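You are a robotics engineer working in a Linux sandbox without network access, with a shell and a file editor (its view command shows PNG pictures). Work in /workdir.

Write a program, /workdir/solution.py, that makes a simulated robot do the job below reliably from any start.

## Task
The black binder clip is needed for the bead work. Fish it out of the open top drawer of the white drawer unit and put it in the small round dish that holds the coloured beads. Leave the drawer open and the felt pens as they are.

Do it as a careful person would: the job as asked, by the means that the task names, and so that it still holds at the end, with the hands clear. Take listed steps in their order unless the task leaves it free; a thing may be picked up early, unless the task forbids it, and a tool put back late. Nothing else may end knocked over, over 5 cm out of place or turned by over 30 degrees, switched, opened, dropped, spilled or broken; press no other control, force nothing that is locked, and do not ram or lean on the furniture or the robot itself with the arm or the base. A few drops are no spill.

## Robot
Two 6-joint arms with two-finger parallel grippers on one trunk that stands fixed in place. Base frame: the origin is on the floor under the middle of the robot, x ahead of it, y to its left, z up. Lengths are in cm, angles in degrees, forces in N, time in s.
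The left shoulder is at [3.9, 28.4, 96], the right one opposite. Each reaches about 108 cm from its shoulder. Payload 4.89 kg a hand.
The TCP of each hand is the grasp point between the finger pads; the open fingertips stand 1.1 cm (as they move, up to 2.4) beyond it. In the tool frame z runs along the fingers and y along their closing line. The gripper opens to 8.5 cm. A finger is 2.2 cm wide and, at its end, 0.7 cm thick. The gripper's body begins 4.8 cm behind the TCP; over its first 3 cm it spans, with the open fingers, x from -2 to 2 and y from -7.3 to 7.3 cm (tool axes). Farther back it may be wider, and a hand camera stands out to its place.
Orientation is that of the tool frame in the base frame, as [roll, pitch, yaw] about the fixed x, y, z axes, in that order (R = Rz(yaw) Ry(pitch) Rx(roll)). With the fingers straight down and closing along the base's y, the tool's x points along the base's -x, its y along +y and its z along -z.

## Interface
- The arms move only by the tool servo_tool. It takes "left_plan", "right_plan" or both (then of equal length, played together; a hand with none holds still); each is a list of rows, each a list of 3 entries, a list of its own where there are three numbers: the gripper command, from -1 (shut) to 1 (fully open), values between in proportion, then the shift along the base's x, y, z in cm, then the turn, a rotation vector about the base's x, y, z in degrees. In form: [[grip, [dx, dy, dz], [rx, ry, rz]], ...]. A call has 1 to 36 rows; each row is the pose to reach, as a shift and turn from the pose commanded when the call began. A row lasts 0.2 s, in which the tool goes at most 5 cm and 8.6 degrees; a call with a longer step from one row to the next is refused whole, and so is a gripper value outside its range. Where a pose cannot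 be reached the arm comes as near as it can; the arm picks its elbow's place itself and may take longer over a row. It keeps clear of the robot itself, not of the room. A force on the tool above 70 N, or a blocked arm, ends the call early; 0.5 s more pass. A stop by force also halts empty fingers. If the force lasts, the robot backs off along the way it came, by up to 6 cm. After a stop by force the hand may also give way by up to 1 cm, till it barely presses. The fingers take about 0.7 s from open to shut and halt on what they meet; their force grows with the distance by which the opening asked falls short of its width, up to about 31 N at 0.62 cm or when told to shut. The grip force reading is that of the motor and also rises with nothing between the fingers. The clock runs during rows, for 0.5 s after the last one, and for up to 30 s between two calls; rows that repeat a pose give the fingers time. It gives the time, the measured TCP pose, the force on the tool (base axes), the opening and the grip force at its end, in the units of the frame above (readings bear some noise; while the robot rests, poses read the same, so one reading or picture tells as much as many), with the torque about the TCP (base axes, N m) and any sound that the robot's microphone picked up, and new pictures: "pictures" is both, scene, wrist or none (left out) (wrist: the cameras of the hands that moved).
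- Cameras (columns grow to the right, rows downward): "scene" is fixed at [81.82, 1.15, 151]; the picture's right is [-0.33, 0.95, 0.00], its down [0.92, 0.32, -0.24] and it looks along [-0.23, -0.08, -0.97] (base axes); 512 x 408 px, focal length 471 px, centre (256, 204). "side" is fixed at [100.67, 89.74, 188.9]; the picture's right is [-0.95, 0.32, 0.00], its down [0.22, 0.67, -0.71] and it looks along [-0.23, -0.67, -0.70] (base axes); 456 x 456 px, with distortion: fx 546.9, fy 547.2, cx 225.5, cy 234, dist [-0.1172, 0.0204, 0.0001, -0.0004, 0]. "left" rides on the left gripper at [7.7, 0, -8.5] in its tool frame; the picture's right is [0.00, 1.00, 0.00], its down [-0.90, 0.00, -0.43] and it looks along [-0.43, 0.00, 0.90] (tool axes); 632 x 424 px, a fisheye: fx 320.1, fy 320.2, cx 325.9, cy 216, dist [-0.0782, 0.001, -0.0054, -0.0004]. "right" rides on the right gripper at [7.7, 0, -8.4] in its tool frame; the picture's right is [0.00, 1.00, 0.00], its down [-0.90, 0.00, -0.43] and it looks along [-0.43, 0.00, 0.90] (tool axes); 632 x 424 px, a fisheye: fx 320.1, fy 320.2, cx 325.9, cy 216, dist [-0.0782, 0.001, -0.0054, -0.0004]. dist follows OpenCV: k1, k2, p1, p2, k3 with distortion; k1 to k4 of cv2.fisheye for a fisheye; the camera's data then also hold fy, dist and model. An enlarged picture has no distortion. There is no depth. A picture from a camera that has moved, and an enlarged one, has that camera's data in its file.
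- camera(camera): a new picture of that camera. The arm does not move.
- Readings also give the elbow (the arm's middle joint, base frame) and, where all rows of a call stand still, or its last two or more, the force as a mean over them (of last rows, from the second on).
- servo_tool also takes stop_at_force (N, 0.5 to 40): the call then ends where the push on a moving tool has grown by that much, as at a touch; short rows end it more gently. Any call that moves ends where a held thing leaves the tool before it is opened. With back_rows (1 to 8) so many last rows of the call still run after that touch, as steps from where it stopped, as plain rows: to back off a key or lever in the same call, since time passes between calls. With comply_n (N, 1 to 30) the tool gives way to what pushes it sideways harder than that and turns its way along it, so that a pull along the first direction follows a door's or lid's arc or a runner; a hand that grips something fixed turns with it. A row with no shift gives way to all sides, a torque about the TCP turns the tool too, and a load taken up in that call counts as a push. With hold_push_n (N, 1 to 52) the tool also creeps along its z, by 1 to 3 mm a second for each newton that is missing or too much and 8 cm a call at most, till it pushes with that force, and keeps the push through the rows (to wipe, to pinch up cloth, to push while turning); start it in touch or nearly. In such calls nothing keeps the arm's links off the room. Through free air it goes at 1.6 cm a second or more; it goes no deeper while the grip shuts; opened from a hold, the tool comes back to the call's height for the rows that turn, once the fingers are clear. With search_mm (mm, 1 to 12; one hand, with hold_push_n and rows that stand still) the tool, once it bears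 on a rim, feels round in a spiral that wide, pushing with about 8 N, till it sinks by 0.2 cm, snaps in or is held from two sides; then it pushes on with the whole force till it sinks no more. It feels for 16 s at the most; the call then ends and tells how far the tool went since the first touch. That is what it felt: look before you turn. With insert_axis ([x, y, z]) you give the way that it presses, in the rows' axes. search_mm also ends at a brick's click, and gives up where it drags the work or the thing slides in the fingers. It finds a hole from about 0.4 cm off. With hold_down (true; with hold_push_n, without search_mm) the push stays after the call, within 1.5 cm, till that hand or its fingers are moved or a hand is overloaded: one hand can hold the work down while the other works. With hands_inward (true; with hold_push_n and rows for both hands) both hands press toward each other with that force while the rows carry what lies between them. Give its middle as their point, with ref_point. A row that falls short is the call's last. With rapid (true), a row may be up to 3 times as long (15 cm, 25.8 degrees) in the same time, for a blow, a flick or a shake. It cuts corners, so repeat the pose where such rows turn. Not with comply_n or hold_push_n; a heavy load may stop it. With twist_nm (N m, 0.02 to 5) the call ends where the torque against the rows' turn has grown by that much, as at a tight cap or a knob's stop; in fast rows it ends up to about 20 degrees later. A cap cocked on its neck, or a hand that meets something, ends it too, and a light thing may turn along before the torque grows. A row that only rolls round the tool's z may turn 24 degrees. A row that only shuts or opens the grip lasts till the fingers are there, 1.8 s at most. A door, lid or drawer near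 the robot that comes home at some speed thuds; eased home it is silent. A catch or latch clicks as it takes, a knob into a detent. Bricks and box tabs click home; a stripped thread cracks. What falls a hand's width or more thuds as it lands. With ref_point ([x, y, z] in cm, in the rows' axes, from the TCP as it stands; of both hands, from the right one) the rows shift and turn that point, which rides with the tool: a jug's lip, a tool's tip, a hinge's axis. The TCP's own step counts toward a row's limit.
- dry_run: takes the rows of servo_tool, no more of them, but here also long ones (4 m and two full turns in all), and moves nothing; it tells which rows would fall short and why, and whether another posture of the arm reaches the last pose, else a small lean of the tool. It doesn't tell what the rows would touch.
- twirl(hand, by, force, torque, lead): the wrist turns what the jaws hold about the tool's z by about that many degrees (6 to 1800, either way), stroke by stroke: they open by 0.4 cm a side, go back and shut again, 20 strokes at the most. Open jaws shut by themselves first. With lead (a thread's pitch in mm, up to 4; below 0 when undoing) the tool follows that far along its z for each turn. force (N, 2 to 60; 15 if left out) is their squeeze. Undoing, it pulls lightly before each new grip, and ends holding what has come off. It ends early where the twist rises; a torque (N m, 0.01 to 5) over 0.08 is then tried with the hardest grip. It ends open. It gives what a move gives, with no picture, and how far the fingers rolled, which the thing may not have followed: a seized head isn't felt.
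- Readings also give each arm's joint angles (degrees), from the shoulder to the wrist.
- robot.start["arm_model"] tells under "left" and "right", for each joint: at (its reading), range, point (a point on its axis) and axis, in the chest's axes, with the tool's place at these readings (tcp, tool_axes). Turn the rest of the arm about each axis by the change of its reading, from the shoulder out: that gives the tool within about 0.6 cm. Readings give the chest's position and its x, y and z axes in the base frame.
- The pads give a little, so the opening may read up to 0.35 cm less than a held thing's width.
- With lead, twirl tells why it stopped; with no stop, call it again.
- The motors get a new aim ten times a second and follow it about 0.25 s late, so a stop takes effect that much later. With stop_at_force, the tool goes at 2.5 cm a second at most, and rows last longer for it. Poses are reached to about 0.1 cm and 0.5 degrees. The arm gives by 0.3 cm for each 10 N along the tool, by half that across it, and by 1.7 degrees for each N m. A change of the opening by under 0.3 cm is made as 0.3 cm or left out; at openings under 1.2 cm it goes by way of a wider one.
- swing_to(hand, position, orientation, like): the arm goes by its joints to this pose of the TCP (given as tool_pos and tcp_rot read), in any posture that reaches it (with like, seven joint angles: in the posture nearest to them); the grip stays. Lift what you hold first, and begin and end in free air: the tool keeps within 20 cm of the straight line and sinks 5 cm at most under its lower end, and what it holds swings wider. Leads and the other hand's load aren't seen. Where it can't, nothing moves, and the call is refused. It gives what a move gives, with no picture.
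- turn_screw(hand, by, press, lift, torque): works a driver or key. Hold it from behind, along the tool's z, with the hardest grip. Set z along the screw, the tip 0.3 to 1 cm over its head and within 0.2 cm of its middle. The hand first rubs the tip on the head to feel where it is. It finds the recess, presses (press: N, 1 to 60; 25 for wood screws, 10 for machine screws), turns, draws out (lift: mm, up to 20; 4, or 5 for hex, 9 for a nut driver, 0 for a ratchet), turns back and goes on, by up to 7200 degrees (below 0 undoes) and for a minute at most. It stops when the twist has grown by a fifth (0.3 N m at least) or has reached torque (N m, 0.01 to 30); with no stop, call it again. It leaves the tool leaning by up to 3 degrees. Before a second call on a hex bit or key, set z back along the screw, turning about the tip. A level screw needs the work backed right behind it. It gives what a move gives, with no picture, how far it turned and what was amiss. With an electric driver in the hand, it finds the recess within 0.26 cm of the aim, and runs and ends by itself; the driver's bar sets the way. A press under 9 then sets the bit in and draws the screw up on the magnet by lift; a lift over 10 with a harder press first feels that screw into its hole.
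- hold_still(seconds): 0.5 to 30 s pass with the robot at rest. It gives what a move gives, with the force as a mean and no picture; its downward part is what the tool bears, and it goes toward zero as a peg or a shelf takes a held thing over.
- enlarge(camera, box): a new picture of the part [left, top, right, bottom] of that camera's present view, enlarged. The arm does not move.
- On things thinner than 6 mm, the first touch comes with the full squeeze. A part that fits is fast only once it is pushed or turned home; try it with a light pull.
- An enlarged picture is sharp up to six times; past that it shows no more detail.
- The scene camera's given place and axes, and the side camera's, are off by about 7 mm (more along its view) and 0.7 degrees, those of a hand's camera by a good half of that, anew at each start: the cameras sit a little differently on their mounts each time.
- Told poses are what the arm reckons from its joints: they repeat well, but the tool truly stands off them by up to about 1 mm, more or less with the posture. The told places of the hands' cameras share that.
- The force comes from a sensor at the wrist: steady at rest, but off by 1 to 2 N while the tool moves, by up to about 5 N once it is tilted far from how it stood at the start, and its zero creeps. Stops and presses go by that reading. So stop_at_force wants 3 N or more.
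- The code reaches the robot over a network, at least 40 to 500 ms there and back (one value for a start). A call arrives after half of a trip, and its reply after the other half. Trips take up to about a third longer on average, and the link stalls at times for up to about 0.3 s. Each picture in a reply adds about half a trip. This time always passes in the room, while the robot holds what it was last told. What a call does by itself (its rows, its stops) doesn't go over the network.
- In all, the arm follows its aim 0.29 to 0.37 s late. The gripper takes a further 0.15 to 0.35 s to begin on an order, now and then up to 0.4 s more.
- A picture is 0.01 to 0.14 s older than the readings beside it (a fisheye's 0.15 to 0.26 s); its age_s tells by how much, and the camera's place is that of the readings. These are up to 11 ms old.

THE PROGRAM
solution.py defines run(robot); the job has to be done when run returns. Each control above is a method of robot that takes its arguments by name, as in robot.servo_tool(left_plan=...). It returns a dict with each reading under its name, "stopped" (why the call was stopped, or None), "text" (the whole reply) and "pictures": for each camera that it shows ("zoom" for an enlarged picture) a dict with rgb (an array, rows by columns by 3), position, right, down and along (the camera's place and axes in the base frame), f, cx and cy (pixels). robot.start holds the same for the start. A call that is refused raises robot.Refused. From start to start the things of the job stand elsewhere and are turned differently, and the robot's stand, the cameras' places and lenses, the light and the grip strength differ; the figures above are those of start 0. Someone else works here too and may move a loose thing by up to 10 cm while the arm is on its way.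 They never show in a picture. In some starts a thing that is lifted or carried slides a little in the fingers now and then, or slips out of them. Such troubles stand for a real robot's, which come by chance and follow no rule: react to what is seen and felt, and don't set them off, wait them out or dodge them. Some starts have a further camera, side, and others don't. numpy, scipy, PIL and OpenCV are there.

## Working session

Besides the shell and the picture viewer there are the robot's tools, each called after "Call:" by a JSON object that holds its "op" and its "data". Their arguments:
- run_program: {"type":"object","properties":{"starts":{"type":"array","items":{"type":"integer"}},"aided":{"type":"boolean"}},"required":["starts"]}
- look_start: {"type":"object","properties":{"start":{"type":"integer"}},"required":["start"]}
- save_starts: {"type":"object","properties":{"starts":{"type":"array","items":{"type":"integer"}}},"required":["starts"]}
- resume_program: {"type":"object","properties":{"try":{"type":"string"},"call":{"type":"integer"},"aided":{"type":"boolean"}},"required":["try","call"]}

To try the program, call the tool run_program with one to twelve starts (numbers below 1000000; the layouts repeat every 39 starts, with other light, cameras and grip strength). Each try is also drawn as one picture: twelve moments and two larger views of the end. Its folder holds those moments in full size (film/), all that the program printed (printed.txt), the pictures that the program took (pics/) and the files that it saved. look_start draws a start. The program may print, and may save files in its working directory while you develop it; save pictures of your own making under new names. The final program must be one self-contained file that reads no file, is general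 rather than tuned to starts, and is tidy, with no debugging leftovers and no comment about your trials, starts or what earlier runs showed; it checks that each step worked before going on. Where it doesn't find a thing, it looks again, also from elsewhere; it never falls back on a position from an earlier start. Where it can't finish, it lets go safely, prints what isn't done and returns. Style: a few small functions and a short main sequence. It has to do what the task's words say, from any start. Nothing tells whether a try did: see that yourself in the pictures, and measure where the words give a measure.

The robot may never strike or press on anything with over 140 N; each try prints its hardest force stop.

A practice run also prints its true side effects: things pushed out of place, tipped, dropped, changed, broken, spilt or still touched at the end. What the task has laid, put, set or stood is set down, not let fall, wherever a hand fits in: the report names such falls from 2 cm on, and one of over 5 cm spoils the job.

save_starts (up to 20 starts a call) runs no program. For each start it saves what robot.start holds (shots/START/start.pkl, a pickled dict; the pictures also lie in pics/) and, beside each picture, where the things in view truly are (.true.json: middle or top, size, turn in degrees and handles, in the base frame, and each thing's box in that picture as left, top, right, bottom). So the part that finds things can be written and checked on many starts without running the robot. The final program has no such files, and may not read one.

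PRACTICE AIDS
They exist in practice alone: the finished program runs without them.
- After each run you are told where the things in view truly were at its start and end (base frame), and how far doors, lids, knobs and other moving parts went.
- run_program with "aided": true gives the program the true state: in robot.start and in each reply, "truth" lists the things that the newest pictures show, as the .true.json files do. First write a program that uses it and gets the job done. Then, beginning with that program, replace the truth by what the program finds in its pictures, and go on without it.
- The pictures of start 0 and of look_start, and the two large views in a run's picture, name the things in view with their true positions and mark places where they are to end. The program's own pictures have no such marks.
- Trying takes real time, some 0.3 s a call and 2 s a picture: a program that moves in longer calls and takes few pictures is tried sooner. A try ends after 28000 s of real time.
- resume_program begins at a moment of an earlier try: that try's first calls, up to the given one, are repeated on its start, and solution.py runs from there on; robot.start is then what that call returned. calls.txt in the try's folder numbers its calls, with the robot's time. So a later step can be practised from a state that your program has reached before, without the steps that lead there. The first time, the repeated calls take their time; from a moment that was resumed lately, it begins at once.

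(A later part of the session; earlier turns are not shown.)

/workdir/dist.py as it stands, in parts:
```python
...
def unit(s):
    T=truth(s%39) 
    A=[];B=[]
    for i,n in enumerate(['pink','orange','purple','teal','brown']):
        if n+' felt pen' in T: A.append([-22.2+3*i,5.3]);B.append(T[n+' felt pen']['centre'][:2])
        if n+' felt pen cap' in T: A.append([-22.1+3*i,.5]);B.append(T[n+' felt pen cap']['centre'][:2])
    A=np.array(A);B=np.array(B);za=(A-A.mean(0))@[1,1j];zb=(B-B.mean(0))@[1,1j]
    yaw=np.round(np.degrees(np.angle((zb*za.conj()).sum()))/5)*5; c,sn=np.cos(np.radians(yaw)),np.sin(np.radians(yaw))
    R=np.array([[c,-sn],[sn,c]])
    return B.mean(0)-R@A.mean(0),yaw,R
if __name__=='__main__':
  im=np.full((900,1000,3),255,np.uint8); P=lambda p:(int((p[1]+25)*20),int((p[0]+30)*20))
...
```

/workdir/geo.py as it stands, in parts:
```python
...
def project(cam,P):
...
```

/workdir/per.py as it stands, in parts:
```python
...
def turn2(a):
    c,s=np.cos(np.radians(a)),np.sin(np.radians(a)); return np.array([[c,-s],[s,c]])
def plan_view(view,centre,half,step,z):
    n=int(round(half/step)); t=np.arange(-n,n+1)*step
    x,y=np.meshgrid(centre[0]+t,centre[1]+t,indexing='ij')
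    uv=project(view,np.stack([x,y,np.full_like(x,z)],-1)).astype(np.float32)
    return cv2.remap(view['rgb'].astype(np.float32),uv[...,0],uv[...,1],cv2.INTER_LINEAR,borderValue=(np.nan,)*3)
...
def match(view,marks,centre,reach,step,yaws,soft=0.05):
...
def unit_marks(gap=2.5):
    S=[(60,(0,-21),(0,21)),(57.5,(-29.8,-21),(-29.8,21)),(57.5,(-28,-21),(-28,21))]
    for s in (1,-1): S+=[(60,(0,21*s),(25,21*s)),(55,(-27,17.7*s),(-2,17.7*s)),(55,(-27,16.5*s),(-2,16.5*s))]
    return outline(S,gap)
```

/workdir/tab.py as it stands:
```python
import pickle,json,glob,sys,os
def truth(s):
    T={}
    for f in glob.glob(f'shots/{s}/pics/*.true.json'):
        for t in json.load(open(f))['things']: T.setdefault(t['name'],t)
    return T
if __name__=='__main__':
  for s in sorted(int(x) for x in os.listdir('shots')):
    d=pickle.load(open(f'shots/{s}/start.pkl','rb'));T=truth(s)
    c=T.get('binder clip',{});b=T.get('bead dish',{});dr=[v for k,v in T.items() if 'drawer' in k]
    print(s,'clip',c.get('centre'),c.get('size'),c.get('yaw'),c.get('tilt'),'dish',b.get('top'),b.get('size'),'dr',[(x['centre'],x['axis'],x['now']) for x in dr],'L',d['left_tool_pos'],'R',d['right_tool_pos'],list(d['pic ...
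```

```bash
cd /workdir; python3 - <<'E'
s=open('dist.py').read()
a=s.index("    T=truth(s%39)");b=s.index("if __name__")
s=s[:a]+'''    import json
    x,y,yaw=json.load(open('units_raw.json'))[str(s%39)]
    yaw=round(yaw/45)*45; c,sn=np.cos(np.radians(yaw)),np.sin(np.radians(yaw)); R=np.array([[c,-sn],[sn,c]])
    return R@(np.round(R.T@[x,y]/5)*5),yaw,R
'''+s[b:]
open('dist.py','w').write(s)
E
python3 dist.py | awk '{printf "%s%s",$0,(NR%2?"  ||  ":"\n")}'
```

```text
0 [80.  5.] 0 clip [-14.8 -13.3] 129 dish [ 10.9 -14.4] reachR 68 91  ||  1 [80.  5.] 0 clip [-3.8 -2. ] 165 dish [ 20.5 -17.6] reachR 83 99
2 [80.  5.] 0 clip [-14.5  -8.7] 87 dish [  7.  -12.7] reachR 71 88  ||  3 [ 56.6 -49.5] -45 clip [ -1.6 -13.8] 127 dish [ 33.5 -16.1] reachR 43 76
4 [80.  5.] 0 clip [-23.6  -8.9] -90 dish [  7.2 -15. ] reachR 63 87  ||  5 [85. 10.] 0 clip [ -7.7 -18.3] -143 dish [  9.5 -18.2] reachR 79 95
6 [80.  5.] 0 clip [-15.8  -6.6] 125 dish [ 4.5 -8.2] reachR 71 88  ||  7 [85.  5.] 0 clip [-20.1 -10.5] -49 dish [  4.8 -11.1] reachR 69 91
8 [80.  5.] 0 clip [-3.9 -8.5] -22 dish [ 9.1 -8.7] reachR 80 92  ||  9 [75.  0.] 0 clip [-6.1 -9.5] -158 dish [  5.9 -12.7] reachR 71 80
10 [80.  5.] 0 clip [-2.5 -4.3] -116 dish [ 6.2 -4.7] reachR 83 91  ||  11 [80.  0.] 0 clip [-11.5 -12.1] -147 dish [ 9.8 -7.7] reachR 69 91
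12 [80.  5.] 0 clip [-5.6  5.7] -156 dish [  7.9 -12.4] reachR 86 89  ||  13 [75.  5.] 0 clip [-20.3  -9.1] -28 dish [ 10.4 -16.4] reachR 62 85
14 [80.  5.] 0 clip [-16.3 -14.2] 76 dish [ 7.  -5.4] reachR 66 91  ||  15 [80.  0.] 0 clip [-10.7  -8.8] 99 dish [  7.5 -15.7] reachR 71 86
16 [80.  5.] 0 clip [-11.9 -13.5] -85 dish [ 10.1 -14.3] reachR 71 90  ||  17 [80.  5.] 0 clip [-20.3  -6.9] -73 dish [  9.9 -10.1] reachR 67 92
18 [85.  5.] 0 clip [-18.4  -7.3] -63 dish [ 9.4 -4.9] reachR 72 98  ||  19 [85.  5.] 0 clip [-7.7 -5.6] 100 dish [  6.4 -12.2] reachR 82 92
20 [75.  5.] 0 clip [ -7. -11.] 103 dish [ 6.6 -7.5] reachR 72 85  ||  21 [85.  5.] 0 clip [-4.5  6.6] 63 dish [  5.8 -14.4] reachR 92 91
22 [80.  0.] 0 clip [ -9.9 -13.1] 36 dish [ 5.8 -6.4] reachR 70 87  ||  23 [75.  0.] 0 clip [-3.9  8.7] 48 dish [  5.4 -15.1] reachR 83 79
24 [80.  5.] 0 clip [-22.5  -9.6] -63 dish [ 7.  -9.6] reachR 64 89  ||  25 [85.  5.] 0 clip [-20.2 -13.4] -133 dish [ 7.6 -8.7] reachR 68 95
26 [80.  5.] 0 clip [-20.5  -7.3] -59 dish [ 4.6 -9.1] reachR 67 87  ||  27 [80.  5.] 0 clip [-21.1  -8.5] -147 dish [  3.7 -13.1] reachR 65 85
28 [85.  5.] 0 clip [-10.2  -9.2] 13 dish [ 9.3 -9.9] reachR 79 96  ||  29 [75.  5.] 0 clip [-11.7  -8.6] 50 dish [ 7.3 -4.4] reachR 69 87
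30 [80.  5.] 0 clip [-2.7  3. ] -124 dish [ 8.8 -6.9] reachR 87 92  ||  31 [65.  0.] 0 clip [-3.4 -1.5] 104 dish [  7.7 -11.5] reachR 69 73
32 [80.  5.] 0 clip [-11.4  -7.2] 102 dish [  4.7 -14.2] reachR 74 85  ||  33 [85.  5.] 0 clip [-1.3 -6. ] -43 dish [  8.6 -10.1] reachR 88 95
34 [80.  5.] 0 clip [ -8.8 -13. ] 117 dish [ 8.4 -4.7] reachR 74 93  ||  35 [80.  5.] 0 clip [-10.9 -11.1] -153 dish [ 9.2 -7.3] reachR 73 92
36 [80.  5.] 0 clip [-14.   -6.5] 24 dish [ 15.5 -17.6] reachR 72 94  ||  37 [80.  5.] 0 clip [-19.6 -11.9] -163 dish [  6.2 -16.1] reachR 65 86
38 [80.  0.] 0 clip [-14.9 -10.8] -102 dish [ 10.  -12.9] reachR 67 89  ||  
```

View /workdir/m.png

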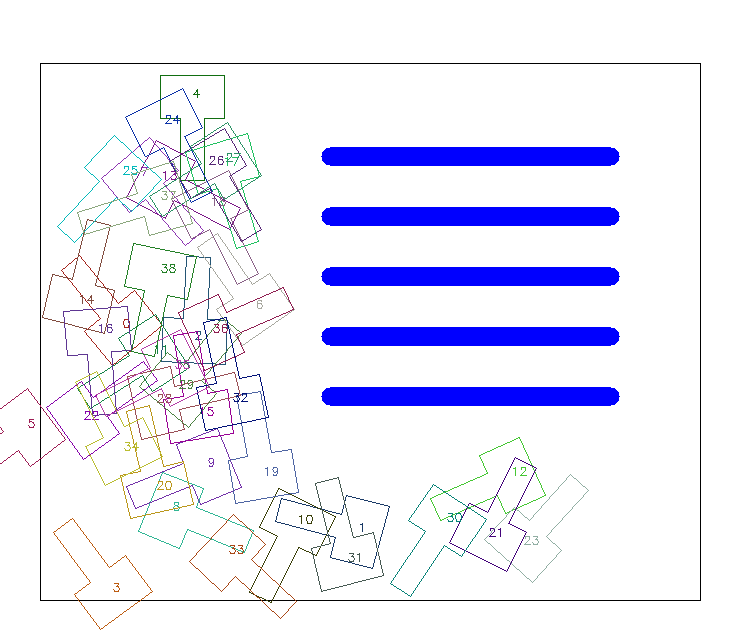

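```bash
cd /workdir; cat > t2.py <<'E'
from per import *
import pickle
from scipy.spatial.transform import Rotation as Rot
def in_tool(view,r,hand):
    R=Rot.from_euler('xyz',r[hand+'_tcp_rot'],degrees=True).as_matrix()
    v=dict(view); v['position']=(np.array(view['position'])-r[hand+'_tool_pos'])@R
    for k in('right','down','along'): v[k]=np.array(view[k])@R
    return v
if __name__=='__main__':
  ims=[]
  for s in range(8):
    d=pickle.load(open(f'shots/{s}/start.pkl','rb')); v=in_tool(d['pictures']['right'],d,'right')
    print(v['position'].round(2),v['along'].round(3),v['f'],v['cx'],v['cy'],v['dist'],v['rgb'].shape)
    im=np.nan_to_num(plan_view(v,(0,0),8,0.02,1.1))[::-1][300:640]
    im=(255*(im/255)**.6).astype(np.uint8)[...,::-1].copy()
    for sg in(1,-1):
        P=np.array([(1.1,5.0),(1.1,4.27),(-1.1,4.27)])*[1,sg]
        cv2.polylines(im,[np.array([(400+y*50,100-x*50) for x,y in P]).astype(int)],False,(0,0,255))
    ims.append(im)
  cv2.imwrite('m.png',np.vstack([np.hstack(ims[i:i+2]) for i in range(0,8,2)]))
E
python3 t2.py
```

```text
[ 7.7  -0.13 -8.6 ] [-0.429 -0.001  0.903] 320.1 325.9 216.0 [-0.0782  0.001  -0.0054 -0.0004] (424, 632, 3)
[ 7.6   0.05 -8.59] [-0.43   0.001  0.902] 320.1 325.9 216.0 [-0.0782  0.001  -0.0054 -0.0004] (424, 632, 3)
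[ 7.69 -0.14 -8.59] [-0.429 -0.001  0.903] 320.1 325.9 216.0 [-0.0782  0.001  -0.0054 -0.0004] (424, 632, 3)
[ 7.73  0.1  -8.58] [-0.43  -0.     0.903] 320.1 325.9 216.0 [-0.0782  0.001  -0.0054 -0.0004] (424, 632, 3)
[ 7.71  0.14 -8.59] [-0.431 -0.     0.902] 320.1 325.9 216.0 [-0.0782  0.001  -0.0054 -0.0004] (424, 632, 3)
[ 7.54 -0.01 -8.62] [-0.43   0.002  0.903] 320.1 325.9 216.0 [-0.0782  0.001  -0.0054 -0.0004] (424, 632, 3)
[ 7.59 -0.03 -8.57] [-0.428  0.001  0.904] 320.1 325.9 216.0 [-0.0782  0.001  -0.0054 -0.0004] (424, 632, 3)
[ 7.68  0.13 -8.57] [-0.431  0.     0.903] 320.1 325.9 216.0 [-0.0782  0.001  -0.0054 -0.0004] (424, 632, 3)
```

View /workdir/m.png

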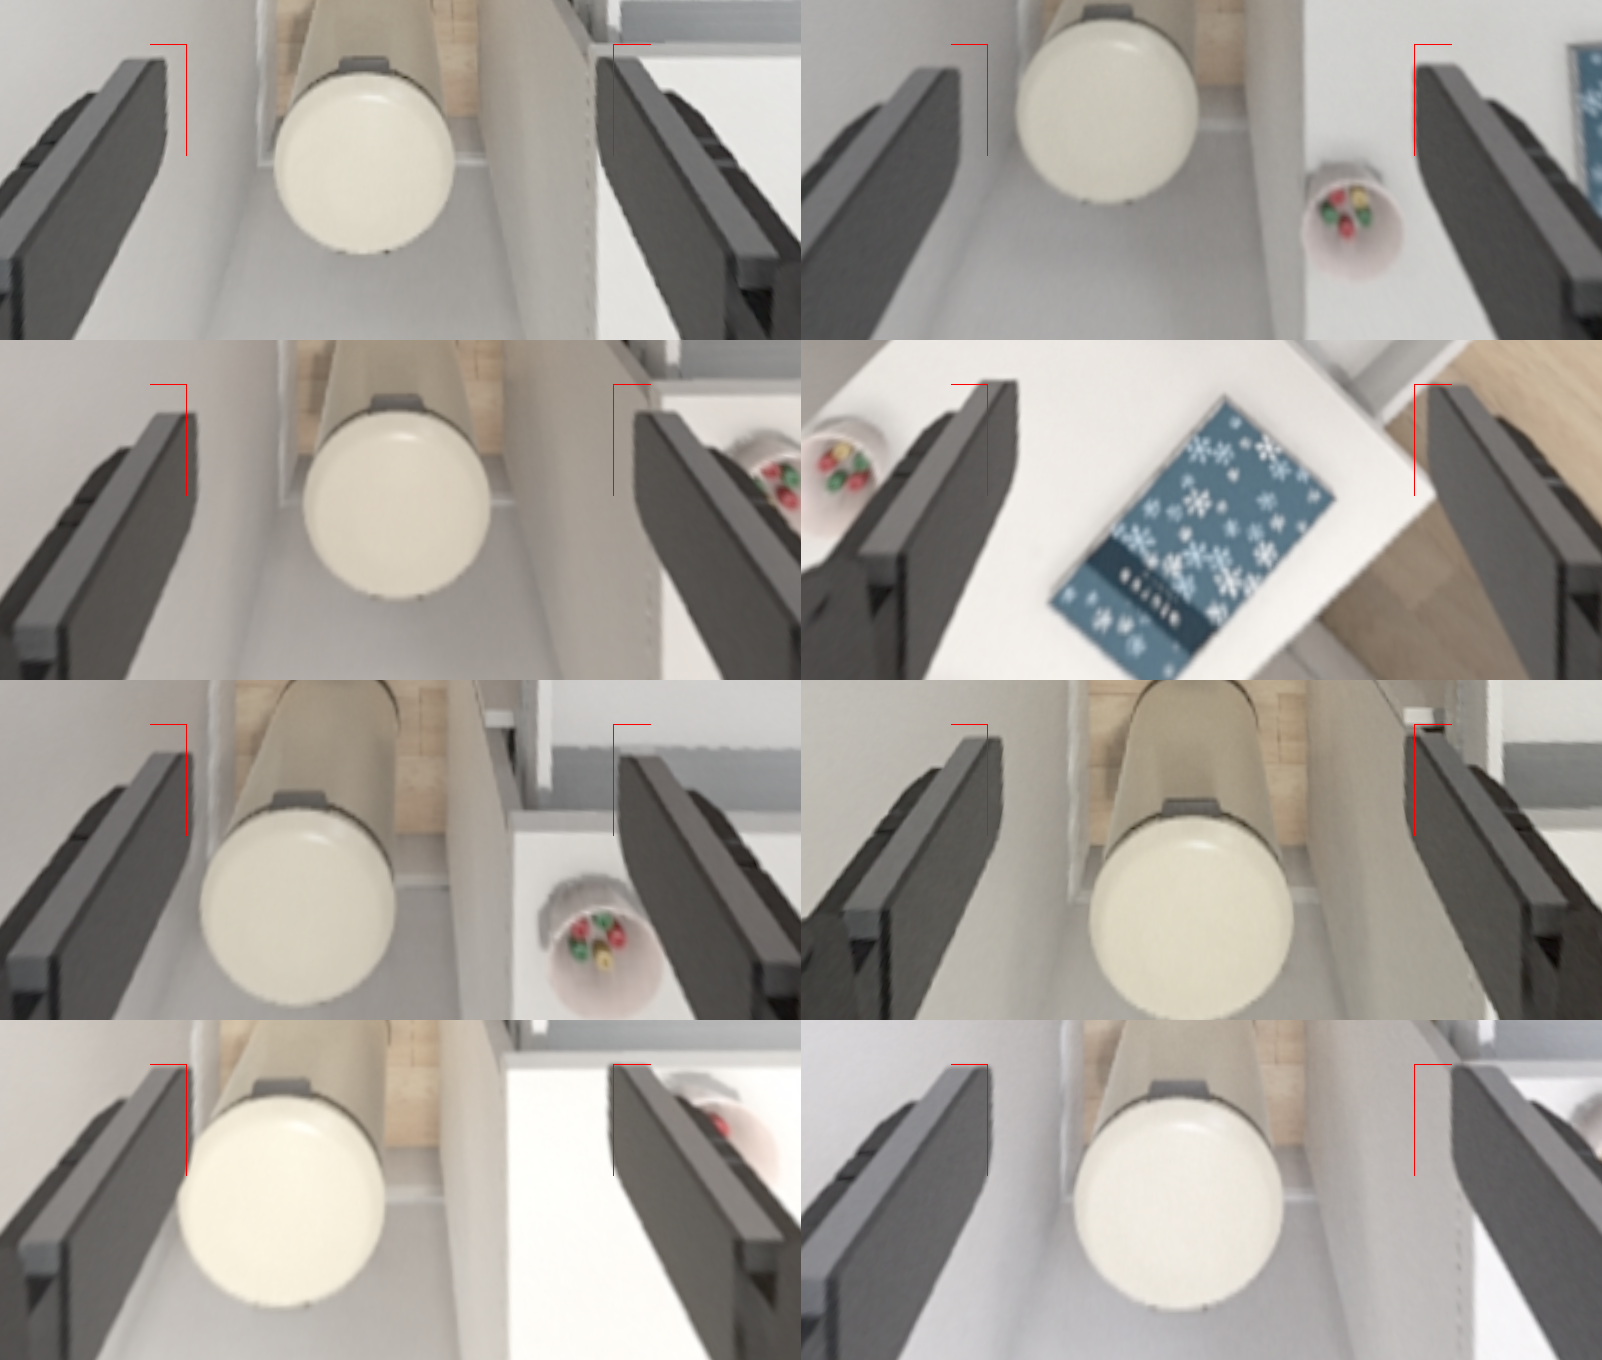

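```bash
cd /workdir; cat > mot.py <<'E'
import numpy as np
from scipy.spatial.transform import Rotation as Rot
DOWN=np.diag([-1.,1,-1])
def attitude(heading,lean=(0,0)):
    """lean: horizontal vector (degrees) toward which the wrist tips"""
    return Rot.from_rotvec([-lean[1],lean[0],0],degrees=True).as_matrix()@Rot.from_euler('z',heading,degrees=True).as_matrix()@DOWN
def split(R):
    up=-R[:,2]; h=np.hypot(*up[:2])+1e-9; lean=up[:2]/h*np.degrees(np.arctan2(h,up[2]))
    M=R@attitude(0,lean).T; L=Rot.from_rotvec([-lean[1],lean[0],0],degrees=True).as_matrix()
    x=-(L.T@R)[:,0]
    return np.degrees(np.arctan2(x[1],x[0])),lean
class Arm:
    def __init__(s,robot,hand):
        s.robot,s.hand,s.grip=robot,hand,1.0; s.read(robot.start); s.heading=split(s.R)[0]
    def read(s,r):
        s.r=r; s.pos=np.array(r[s.hand+'_tool_pos']); s.R=Rot.from_euler('xyz',r[s.hand+'_tcp_rot'],degrees=True).as_matrix()
    def go(s,pos,heading,lean=(0,0),grip=None,step=4,**kw):
        if grip is not None: s.grip=grip
        h0,l0=split(s.R); h0+=360*round((s.heading-h0)/360); p0=s.pos; pos=np.array(pos,float); lean=np.array(lean,float)
        n=int(max(np.linalg.norm(pos-p0)/step,(abs(heading-h0)+np.linalg.norm(lean-l0))/7.5))+1
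        ts=np.arange(1,n+1)/n
        for k in range(0,n,22):
            rows=[[s.grip,(p0+(pos-p0)*t-s.pos).tolist(),Rot.from_matrix(attitude(h0+(heading-h0)*t,l0+(lean-l0)*t)@s.R.T).as_rotvec(degrees=True).tolist()] for t in ts[k:k+22]]
            s.read(s.robot.servo_tool(**{s.hand+'_plan':rows+rows[-1:]*2},**kw))
            if s.r['stopped']: print('STOP',s.r['stopped']); break
        s.heading=heading
        return s.r
E
cat > explore.py <<'E'
import pickle
def run(robot):
    st=robot.start; v=st['pictures']['scene']
    T={t['name']:t for t in st['truth']}
    c=v['position']+v['along']*(55-v['position'][2])/v['along'][2]
    _,o,yaw=match(v,unit_marks(),c[:2],45,0.5,np.arange(-90,91,2.))
    U=turn2(yaw); L=Arm(robot,'left'); A=Arm(robot,'right'); log=[]
    L.go([*(o+U@[-32,42]),98],0)
    def snap(tag,P=None,half=5):
        r=robot.camera(camera='right'); w=r['pictures']['right']; log.append((tag,r,w))
        if P is not None:
            uv=project(w,np.array(P)+half*np.array([[1,1,0],[1,-1,0],[-1,1,0],[-1,-1,0]])); m=uv.mean(0); h=max(50,np.abs(uv-m).max())
            box=np.clip([m[0]-h,m[1]-h,m[0]+h,m[1]+h],0,[631,423,631,423])
            z=robot.enlarge(camera='right',box=[int(x) for x in box]); log.append((tag+'z',z,z['pictures']['zoom']))
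    A.go([*(o+U@[-17,-2]),76],yaw); snap('over')
    z=robot.enlarge(camera='right',box=[146,235,506,375]); log.append(('fing',z,z['pictures']['zoom']))
    T.update({t['name']:t for t in z['truth']})
    c=np.array(T['binder clip']['centre']); b=np.array(T['bead dish'].get('top') or T['bead dish']['centre'])
    A.go([*(c[:2]+U@[-2,0]),67],yaw,grip=0.06); snap('clip',c)
    z=robot.enlarge(camera='right',box=[206,230,446,350]); log.append(('fing2',z,z['pictures']['zoom']))
    A.go([*(c[:2]+U@[-4,2]),67],yaw+100,lean=U@[-10,0]); snap('clip2',c)
    d=b[:2]-[6,-42]; r=np.hypot(*d); d/=r; h=np.degrees(np.arctan2(d[1],d[0]))
    A.go([*(b[:2]-d*max(3,r-87)),72],h,grip=-0.25); snap('dish',b+[0,0,2],6)
    A.go([*(b[:2]-d*3),67],h+60,lean=-d*max(0,(r-86)*2.5)); snap('dish2',b+[0,0,2],6)
    pickle.dump(log,open('log.pkl','wb'))
E
(sed -n '1,14p' geo.py; grep -v 'from geo' per.py; cat mot.py explore.py) > solution.py; sed -n 12,17p solution.py; python3 -c "import solution"
```

```text
            a,b=a*s+2*k[2]*a*b+k[3]*(r2+2*a*a),b*s+k[2]*(r2+2*b*b)+2*k[3]*a*b
    return np.stack([cam['cx']+cam['f']*a,cam['cy']+cam.get('fy',cam['f'])*b],-1)
def ortho(cam,z,x0,x1,y0,y1,res=20):
import numpy as np, cv2
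def turn2(a):
    c,s=np.cos(np.radians(a)),np.sin(np.radians(a)); return np.array([[c,-s],[s,c]])Traceback (most recent call last):
  File "<string>", line 1, in <module>
    import solution
  File "/workdir/solution.py", line 15
    import numpy as np, cv2
    ^^^^^^
IndentationError: expected an indented block after function definition on line 14
```

```bash
cd /workdir; (sed -n '1,13p' geo.py; grep -v 'from geo' per.py; cat mot.py explore.py) > solution.py; python3 -c "import solution"
```

```text
(no output)
```

Call:
{"op": "run_program", "data": {"starts": [1,3,4,14], "aided": true}}

```text
start 1: the program ran to its end; ended at 25 s after 17 calls; force stops 0; side effects: none; picture: runs/004_start1/film.png
truly, at the start (base frame, cm): binder clip middle [76.2, 3.0, 49.9], turned 165.0 degrees; bead dish top [100.5, -12.6, 60.4], turned -3.0 degrees; eraser middle [90.0, 44.0, 75.6], turned -60.0 degrees; orange felt pen middle [60.8, 10.3, 49.5], turned -168.0 degrees; pink felt pen middle [57.8, 10.3, 49.5], turned -168.0 degrees; purple felt pen middle [63.8, 10.3, 49.5], turned -168.0 degrees; teal felt pen middle [66.8, 10.3, 49.5], turned -168.0 degrees; brown felt pen middle [69.8, 10.3, 49.5], turned -168.0 degrees
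truly, at the end (base frame, cm): binder clip middle [76.2, 3.0, 49.9], turned 165.0 degrees; bead dish top [100.5, -12.6, 60.4], turned -3.0 degrees; wooden bead middle [99.2, -13.5, 61.0], turned -3.0 degrees; wooden bead middle [99.3, -11.6, 61.0], turned -3.0 degrees; bead dish middle [100.5, -12.6, 61.6], turned -3.0 degrees; wooden bead middle [100.9, -14.1, 61.0], turned -3.0 degrees; wooden bead middle [101.1, -11.2, 61.0], turned -3.0 degrees; wooden bead middle [102.0, -12.7, 61.0], turned -3.0 degrees; cover of the winter sticker book middle [98.0, 14.0, 61.0], turned to -0.0 degrees (shut 0.0, open 183.0); winter sticker book middle [98.0, 14.0, 60.5], turned -86.0 degrees; brown washi tape middle [124.0, -4.0, 60.7], turned -31.0 degrees; white washi tape middle [122.0, 3.0, 60.7], turned -50.0 degrees; orange washi tape middle [124.0, 10.0, 60.7], turned -43.0 degrees; top drawer unit drawer middle [70.8, 5.0, 50.3], slid to 30.0 (shut 0.0, open 45.5); middle drawer unit drawer middle [100.4, 5.0, 34.8], slid to 0.0 (shut 0.0, open 45.5); brown felt pen cap middle [69.9, 5.5, 49.5], turned -170.0 degrees
truly, parts that move: top drawer unit drawer slides from 0 (shut) to 455 (open) mm: 300 at the start, 300 to 300 on the way, 300 at the end; cover of the winter sticker book turns from 0 (shut) to 183 (open) degrees: -0 at the start, -0 to -0 on the way, -0 at the end; middle drawer unit drawer slides from 0 (shut) to 455 (open) mm: 0 at the start, 0 to 0 on the way, 0 at the end

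start 3: the program ran to its end; ended at 23 s after 17 calls; force stops 0; side effects: none; picture: runs/004_start3/film.png
truly, at the start (base frame, cm): binder clip middle [45.7, -58.1, 49.9], turned 82.0 degrees; bead dish top [68.9, -84.6, 60.4], turned 40.0 degrees; top drawer unit drawer middle [50.1, -43.0, 50.3], slid to 30.0 (shut 0.0, open 45.5); eraser middle [91.2, -29.0, 75.6], turned -105.0 degrees; brown felt pen cap middle [49.8, -42.0, 49.5], turned 145.0 degrees
truly, at the end (base frame, cm): binder clip middle [45.7, -58.1, 49.9], turned 82.0 degrees; bead dish top [68.9, -84.6, 60.4], turned 40.0 degrees; wooden bead middle [68.3, -83.1, 61.0], turned 40.0 degrees; wooden bead middle [67.3, -84.7, 61.0], turned 40.0 degrees; bead dish middle [68.9, -84.6, 61.6], turned 40.0 degrees; wooden bead middle [70.1, -83.6, 61.0], turned 40.0 degrees; wooden bead middle [68.5, -86.1, 61.0], turned 40.0 degrees; wooden bead middle [70.2, -85.4, 61.0], turned 40.0 degrees; brown washi tape middle [81.3, -87.0, 60.7], turned -76.0 degrees; white washi tape middle [84.9, -80.6, 60.7], turned -95.0 degrees; orange washi tape middle [91.2, -77.1, 60.7], turned -88.0 degrees; cover of the winter sticker book middle [75.7, -55.8, 61.0], turned to -0.0 degrees (shut 0.0, open 183.0); winter sticker book middle [75.7, -55.8, 60.5], turned -131.0 degrees; purple washi tape middle [94.8, -70.7, 60.7], turned -132.0 degrees; middle drawer unit drawer middle [71.0, -63.9, 34.8], slid to 0.0 (shut 0.0, open 45.5); pedal bin lid middle [49.1, -102.8, 36.3], turned to -0.0 degrees (shut 0.0, open 94.0)
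truly, parts that move: top drawer unit drawer slides from 0 (shut) to 455 (open) mm: 300 at the start, 300 to 300 on the way, 300 at the end; cover of the winter sticker book turns from 0 (shut) to 183 (open) degrees: -0 at the start, -0 to -0 on the way, -0 at the end; middle drawer unit drawer slides from 0 (shut) to 455 (open) mm: 0 at the start, 0 to 0 on the way, 0 at the end; pedal bin lid turns from 0 (shut) to 94 (open) degrees: -0 at the start, -0 to -0 on the way, -0 at the end

start 4: the program ran to its end; ended at 22 s after 17 calls; force stops 0; side effects: none; picture: runs/004_start4/film.png
truly, at the start (base frame, cm): binder clip middle [56.4, -3.9, 49.9], turned -90.0 degrees; bead dish top [87.2, -10.0, 60.4], turned -124.0 degrees; eraser middle [90.0, 44.0, 75.6], turned -60.0 degrees; pink felt pen middle [57.8, 10.3, 49.5], turned -168.0 degrees; orange felt pen middle [60.8, 10.3, 49.5], turned -168.0 degrees; purple felt pen middle [63.8, 10.3, 49.5], turned -168.0 degrees; teal felt pen middle [66.8, 10.3, 49.5], turned -168.0 degrees; brown felt pen middle [69.8, 10.3, 49.5], turned -168.0 degrees; wooden bead middle [86.3, -11.3, 61.0], turned -124.0 degrees; pink felt pen cap middle [57.9, 5.5, 49.5], turned -170.0 degrees; orange felt pen cap middle [60.9, 5.5, 49.5], turned -170.0 degrees; wooden bead middle [85.7, -9.6, 61.0], turned -124.0 degrees; purple felt pen cap middle [63.9, 5.5, 49.5], turned -170.0 degrees
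truly, at the end (base frame, cm): binder clip middle [56.4, -3.9, 49.9], turned -90.0 degrees; bead dish top [87.2, -10.0, 60.4], turned -124.0 degrees; wooden bead middle [86.3, -11.3, 61.0], turned -124.0 degrees; wooden bead middle [85.7, -9.6, 61.0], turned -124.0 degrees; bead dish middle [87.2, -10.0, 61.6], turned -124.0 degrees; wooden bead middle [88.1, -11.2, 61.0], turned -124.0 degrees; wooden bead middle [87.2, -8.5, 61.0], turned -124.0 degrees; wooden bead middle [88.7, -9.5, 61.0], turned -124.0 degrees; top drawer unit drawer middle [70.8, 5.0, 50.3], slid to 30.0 (shut 0.0, open 45.5); brown felt pen cap middle [69.9, 5.5, 49.5], turned -170.0 degrees; cover of the winter sticker book middle [98.0, 14.0, 61.0], turned to -0.0 degrees (shut 0.0, open 183.0); winter sticker book middle [98.0, 14.0, 60.5], turned -86.0 degrees; teal felt pen cap middle [66.9, 5.5, 49.5], turned -170.0 degrees; purple felt pen cap middle [63.9, 5.5, 49.5], turned -170.0 degrees; brown felt pen middle [69.8, 10.3, 49.5], turned -168.0 degrees; teal felt pen middle [66.8, 10.3, 49.5], turned -168.0 degrees
truly, parts that move: top drawer unit drawer slides from 0 (shut) to 455 (open) mm: 300 at the start, 300 to 300 on the way, 300 at the end; cover of the winter sticker book turns from 0 (shut) to 183 (open) degrees: -0 at the start, -0 to -0 on the way, -0 at the end

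start 14: the program ran to its end; ended at 22 s after 17 calls; force stops 0; side effects: none; picture: runs/004_start14/film.png
truly, at the start (base frame, cm): binder clip middle [63.7, -9.2, 49.9], turned 76.0 degrees; bead dish top [87.0, -0.4, 60.4], turned 145.0 degrees; eraser middle [90.0, 44.0, 75.6], turned -60.0 degrees; orange felt pen middle [60.8, 10.3, 49.5], turned -168.0 degrees; pink felt pen middle [57.8, 10.3, 49.5], turned -168.0 degrees; purple felt pen middle [63.8, 10.3, 49.5], turned -168.0 degrees; teal felt pen middle [66.8, 10.3, 49.5], turned -168.0 degrees; brown felt pen middle [69.8, 10.3, 49.5], turned -168.0 degrees; orange felt pen cap middle [60.9, 5.5, 49.5], turned -170.0 degrees; pink felt pen cap middle [57.9, 5.5, 49.5], turned -170.0 degrees; purple felt pen cap middle [63.9, 5.5, 49.5], turned -170.0 degrees; teal felt pen cap middle [66.9, 5.5, 49.5], turned -170.0 degrees; top drawer unit drawer middle [70.8, 5.0, 50.3], slid to 30.0 (shut 0.0, open 45.5); brown felt pen cap middle [69.9, 5.5, 49.5], turned -170.0 degrees; wooden bead middle [85.7, 0.5, 61.0], turned 145.0 degrees; wooden bead middle [85.8, -1.4, 61.0], turned 145.0 degrees
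truly, at the end (base frame, cm): binder clip middle [63.7, -9.2, 49.9], turned 76.0 degrees; bead dish top [87.0, -0.4, 60.4], turned 145.0 degrees; wooden bead middle [85.8, -1.4, 61.0], turned 145.0 degrees; bead dish middle [87.0, -0.4, 61.6], turned 145.0 degrees; wooden bead middle [85.7, 0.5, 61.0], turned 145.0 degrees; wooden bead middle [87.5, -1.9, 61.0], turned 145.0 degrees; wooden bead middle [87.4, 1.1, 61.0], turned 145.0 degrees; wooden bead middle [88.5, -0.4, 61.0], turned 145.0 degrees; cover of the winter sticker book middle [98.0, 14.0, 61.0], turned to -0.0 degrees (shut 0.0, open 183.0); winter sticker book middle [98.0, 14.0, 60.5], turned -86.0 degrees; top drawer unit drawer middle [70.8, 5.0, 50.3], slid to 30.0 (shut 0.0, open 45.5); brown felt pen cap middle [69.9, 5.5, 49.5], turned -170.0 degrees; teal felt pen cap middle [66.9, 5.5, 49.5], turned -170.0 degrees; brown felt pen middle [69.8, 10.3, 49.5], turned -168.0 degrees; purple felt pen cap middle [63.9, 5.5, 49.5], turned -170.0 degrees; teal felt pen middle [66.8, 10.3, 49.5], turned -168.0 degrees
truly, parts that move: top drawer unit drawer slides from 0 (shut) to 455 (open) mm: 300 at the start, 300 to 300 on the way, 300 at the end; cover of the winter sticker book turns from 0 (shut) to 183 (open) degrees: -0 at the start, -0 to -0 on the way, -0 at the end
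```

```bash
cd /workdir; python3 - <<'E'
import pickle,cv2,numpy as np
rows=[]
for s in (1,3,4,14):
    L={t:(r,v) for t,r,v in pickle.load(open(f'runs/004_start{s}/log.pkl','rb'))}
    ims=[]
    for t in ('over','clipz','clip2z','dishz','dish2z'):
        im=L[t][1]['rgb'][...,::-1]; ims.append(cv2.resize(im,(int(im.shape[1]*300/im.shape[0]),300),interpolation=cv2.INTER_AREA))
    r=np.hstack(ims); rows.append(np.pad(r,((0,0),(0,max(0,1700-r.shape[1])),(0,0)))[:,:1700])
print({t:v[1]['rgb'].shape for t,v in L.items()})
cv2.imwrite('m.png',np.vstack(rows))
E
```

```text
{'over': (424, 632, 3), 'fing': (632, 632, 3), 'clip': (424, 632, 3), 'clipz': (632, 632, 3), 'fing2': (632, 632, 3), 'clip2': (424, 632, 3), 'clip2z': (632, 632, 3), 'dish': (424, 632, 3), 'dishz': (632, 632, 3), 'dish2': (424, 632, 3), 'dish2z': (632, 632, 3)}
```

View /workdir/m.png

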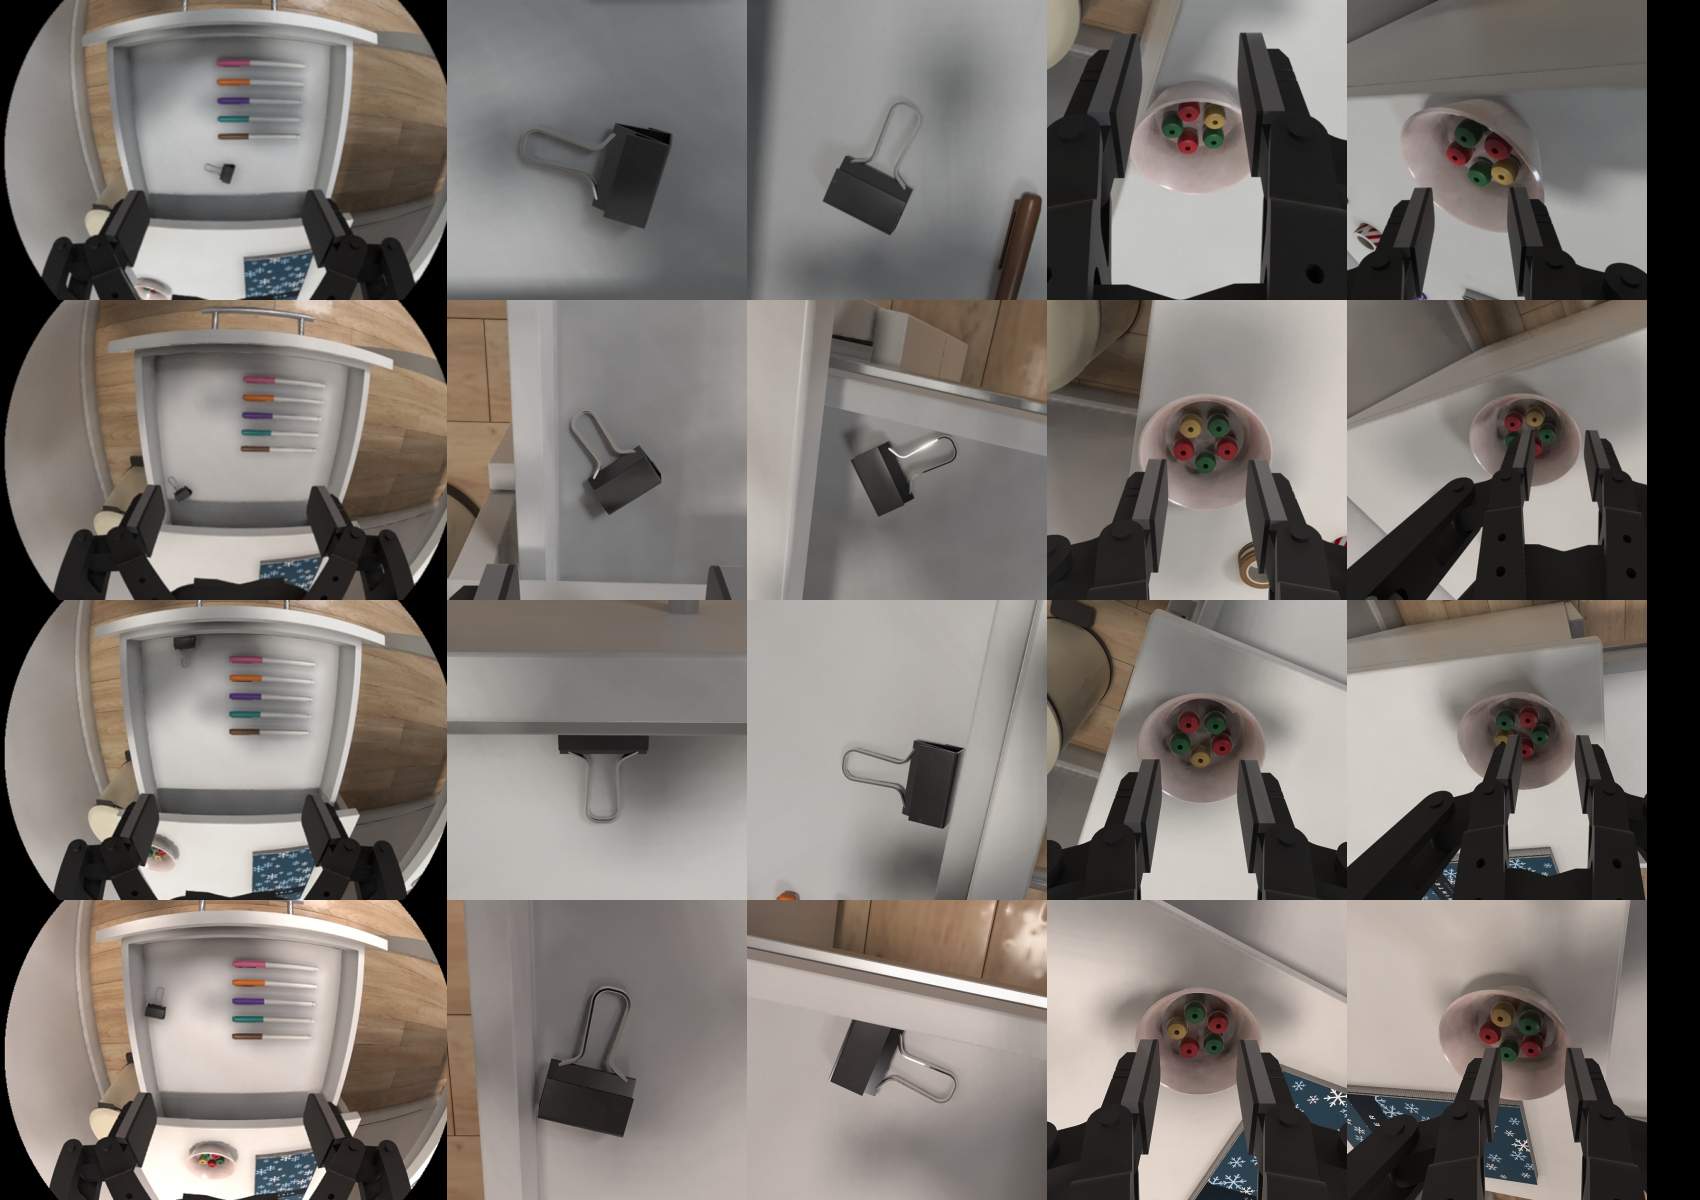

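```bash
cd /workdir; cat > t3.py <<'E'
from per import *
from t2 import in_tool
import pickle
def tip(w): return np.sqrt(33.06-(w/2-.57)**2)-3.3
if __name__=='__main__':
  ims=[]
  for s in (1,3,4,14):
    L={t:(r,v) for t,r,v in pickle.load(open(f'runs/004_start{s}/log.pkl','rb'))}
    row=[]
    for t in('fing','fing2'):
        r,w=L[t]; v=in_tool(w,r,'right'); h=r['right_grip_width']/2; print(s,h,v['position'].round(2),v['along'].round(3),w['f'])
        im=np.nan_to_num(plan_view(v,(0,0),6.5,1/60,tip(2*h)))[::-1][290:580]
        im=(255*(im/255)**.6).astype(np.uint8)[...,::-1].copy()
        for sg in(1,-1):
            P=np.array([(1.1,h+.73),(1.1,h),(-1.1,h)])*[1,sg]
            cv2.polylines(im,[np.array([(390+y*60,100-x*60) for x,y in P]).astype(int)],False,(0,0,255))
        row.append(im)
    ims.append(np.hstack(row))
  cv2.imwrite('m.png',np.vstack(ims))
E
python3 t3.py
```

```text
Traceback (most recent call last):
  File "/workdir/t3.py", line 11, in <module>
    r,w=L[t]; v=in_tool(w,r,'right'); h=r['right_grip_width']/2; print(s,h,v['position'].round(2),v['along'].round(3),w['f'])
                ~~~~~~~^^^^^^^^^^^^^
  File "/workdir/t2.py", line 5, in in_tool
    R=Rot.from_euler('xyz',r[hand+'_tcp_rot'],degrees=True).as_matrix()
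                           ~^^^^^^^^^^^^^^^^^
KeyError: 'right_tcp_rot'
```

View /workdir/m.png

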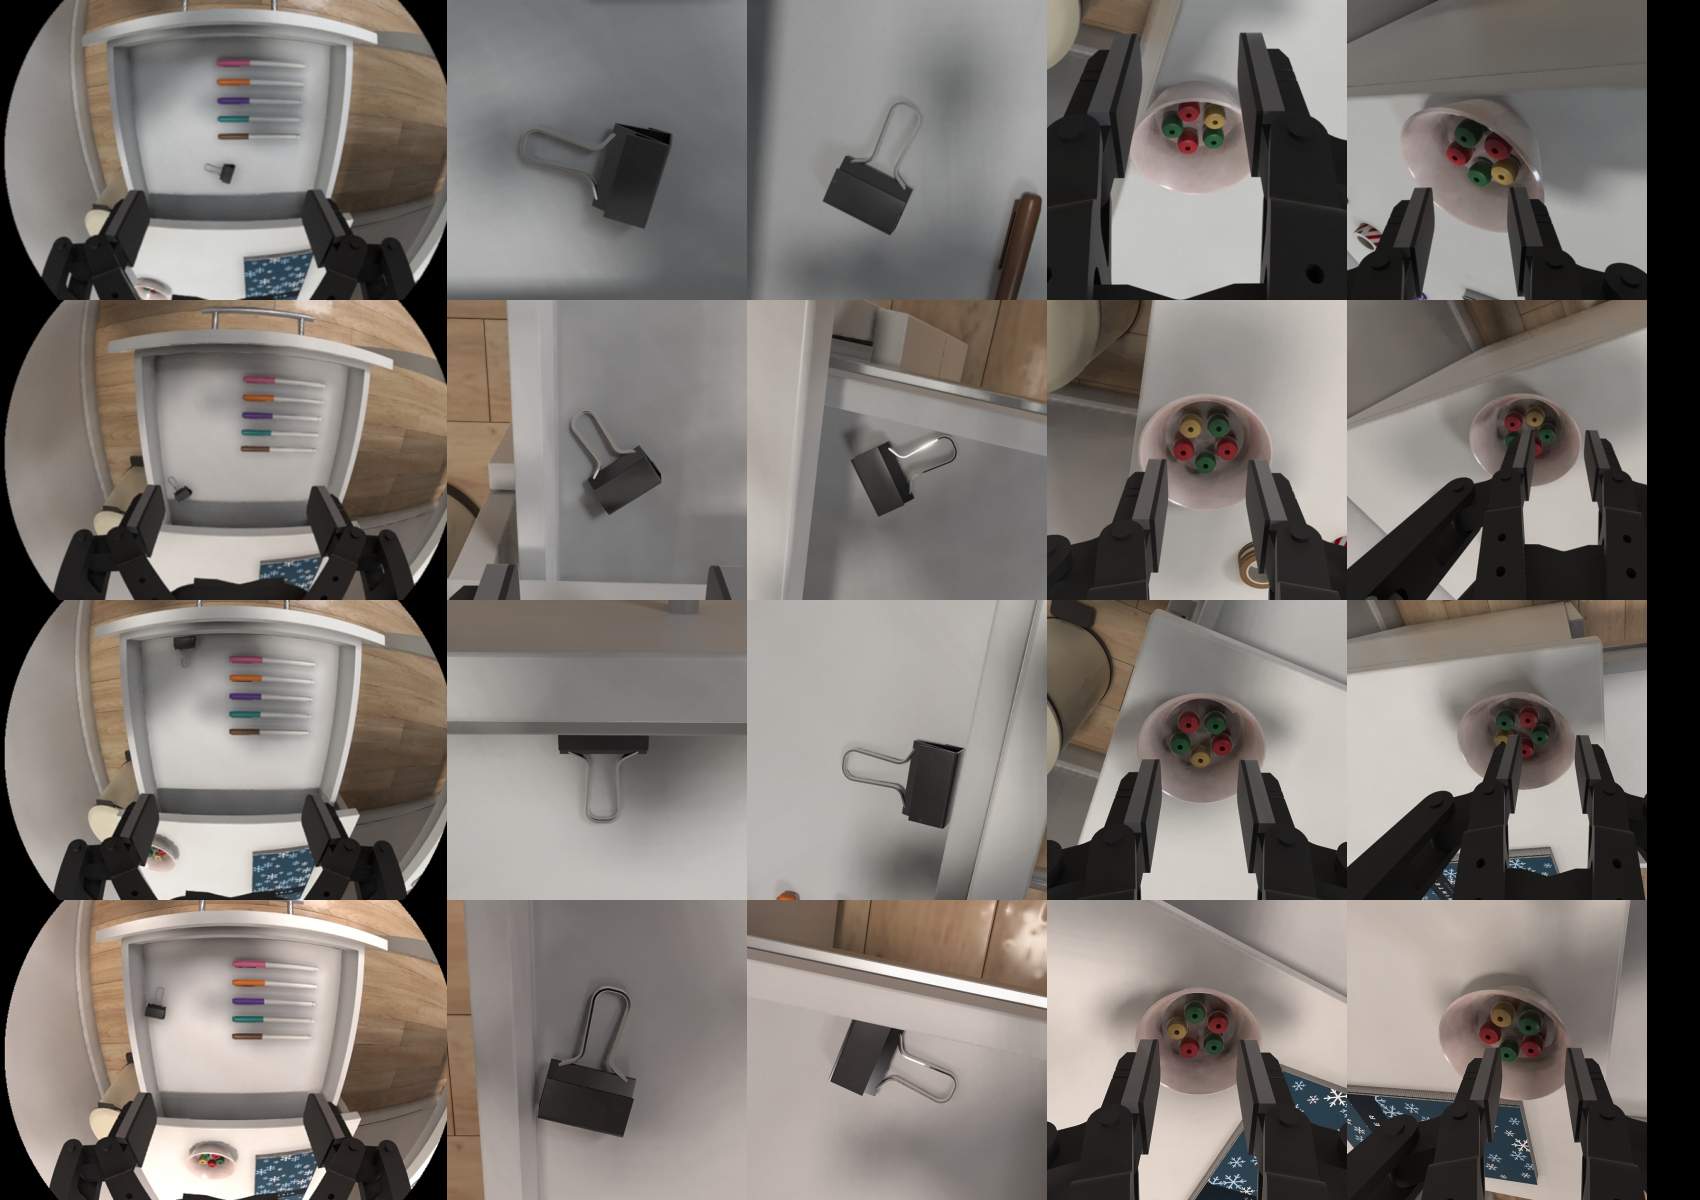

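```bash
cd /workdir; python3 - <<'E'
from t2 import *
for hand in ('right','left'):
  P=[];A=[]
  for s in range(40):
    d=pickle.load(open(f'shots/{s}/start.pkl','rb')); v=in_tool(d['pictures'][hand],d,hand); P.append(v['position']);A.append(v['along'])
  print(np.mean(P,0).round(3),np.std(P,0).round(3),np.mean(A,0).round(4))
L=pickle.load(open('runs/003_start0/log.pkl','rb'))
for r in L:
    if 'right_tool_pos' in r: print(in_tool(r['pictures']['right'],r,'right')['position'].round(2),r['right_grip_width'])
E
python3 - <<'E'
s=open('/workdir/t3.py').read()
s=s.replace("from t2 import in_tool","""M=np.array([[0,1,0],[-.9033,0,-.429],[-.429,0,.9033]]); C=np.array([7.66,0,-8.58])
def tool_R(w): return np.array([w['right'],w['down'],w['along']]).T@M
def in_tool(w): return dict(w,position=C,right=M[0],down=M[1],along=M[2])""")
s=s.replace("in_tool(w,r,'right'); h=r['right_grip_width']/2","in_tool(w); h=4.265 if t=='fing' else 2.255")
open('/workdir/t3.py','w').write(s)
E
rm m.png; python3 t3.py
```

```text
[ 7.697e+00  6.000e-03 -8.582e+00] [0.099 0.08  0.023] [-0.4302  0.      0.9027]
[ 7.681e+00  2.000e-03 -8.417e+00] [0.036 0.032 0.053] [-4.303e-01 -1.000e-04  9.027e-01]
[ 7.71 -0.11 -8.59] 8.53
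[ 7.67 -0.14 -8.6 ] 8.53
[ 7.67 -0.13 -8.58] 5.13
[ 7.7  -0.1  -8.59] 5.13
[ 7.71 -0.09 -8.56] 8.53
[ 7.68 -0.11 -8.58] 8.53
[ 7.68 -0.12 -8.58] 2.96
[ 7.68 -0.11 -8.59] 0.0
[ 7.64 -0.12 -8.57] 8.53
1 4.265 [ 7.66  0.   -8.58] [-0.429  0.     0.903] 418.1
1 2.255 [ 7.66  0.   -8.58] [-0.429  0.     0.903] 727.5
3 4.265 [ 7.66  0.   -8.58] [-0.429  0.     0.903] 418.1
3 2.255 [ 7.66  0.   -8.58] [-0.429  0.     0.903] 727.5
4 4.265 [ 7.66  0.   -8.58] [-0.429  0.     0.903] 418.1
4 2.255 [ 7.66  0.   -8.58] [-0.429  0.     0.903] 727.5
14 4.265 [ 7.66  0.   -8.58] [-0.429  0.     0.903] 418.1
14 2.255 [ 7.66  0.   -8.58] [-0.429  0.     0.903] 727.5
```

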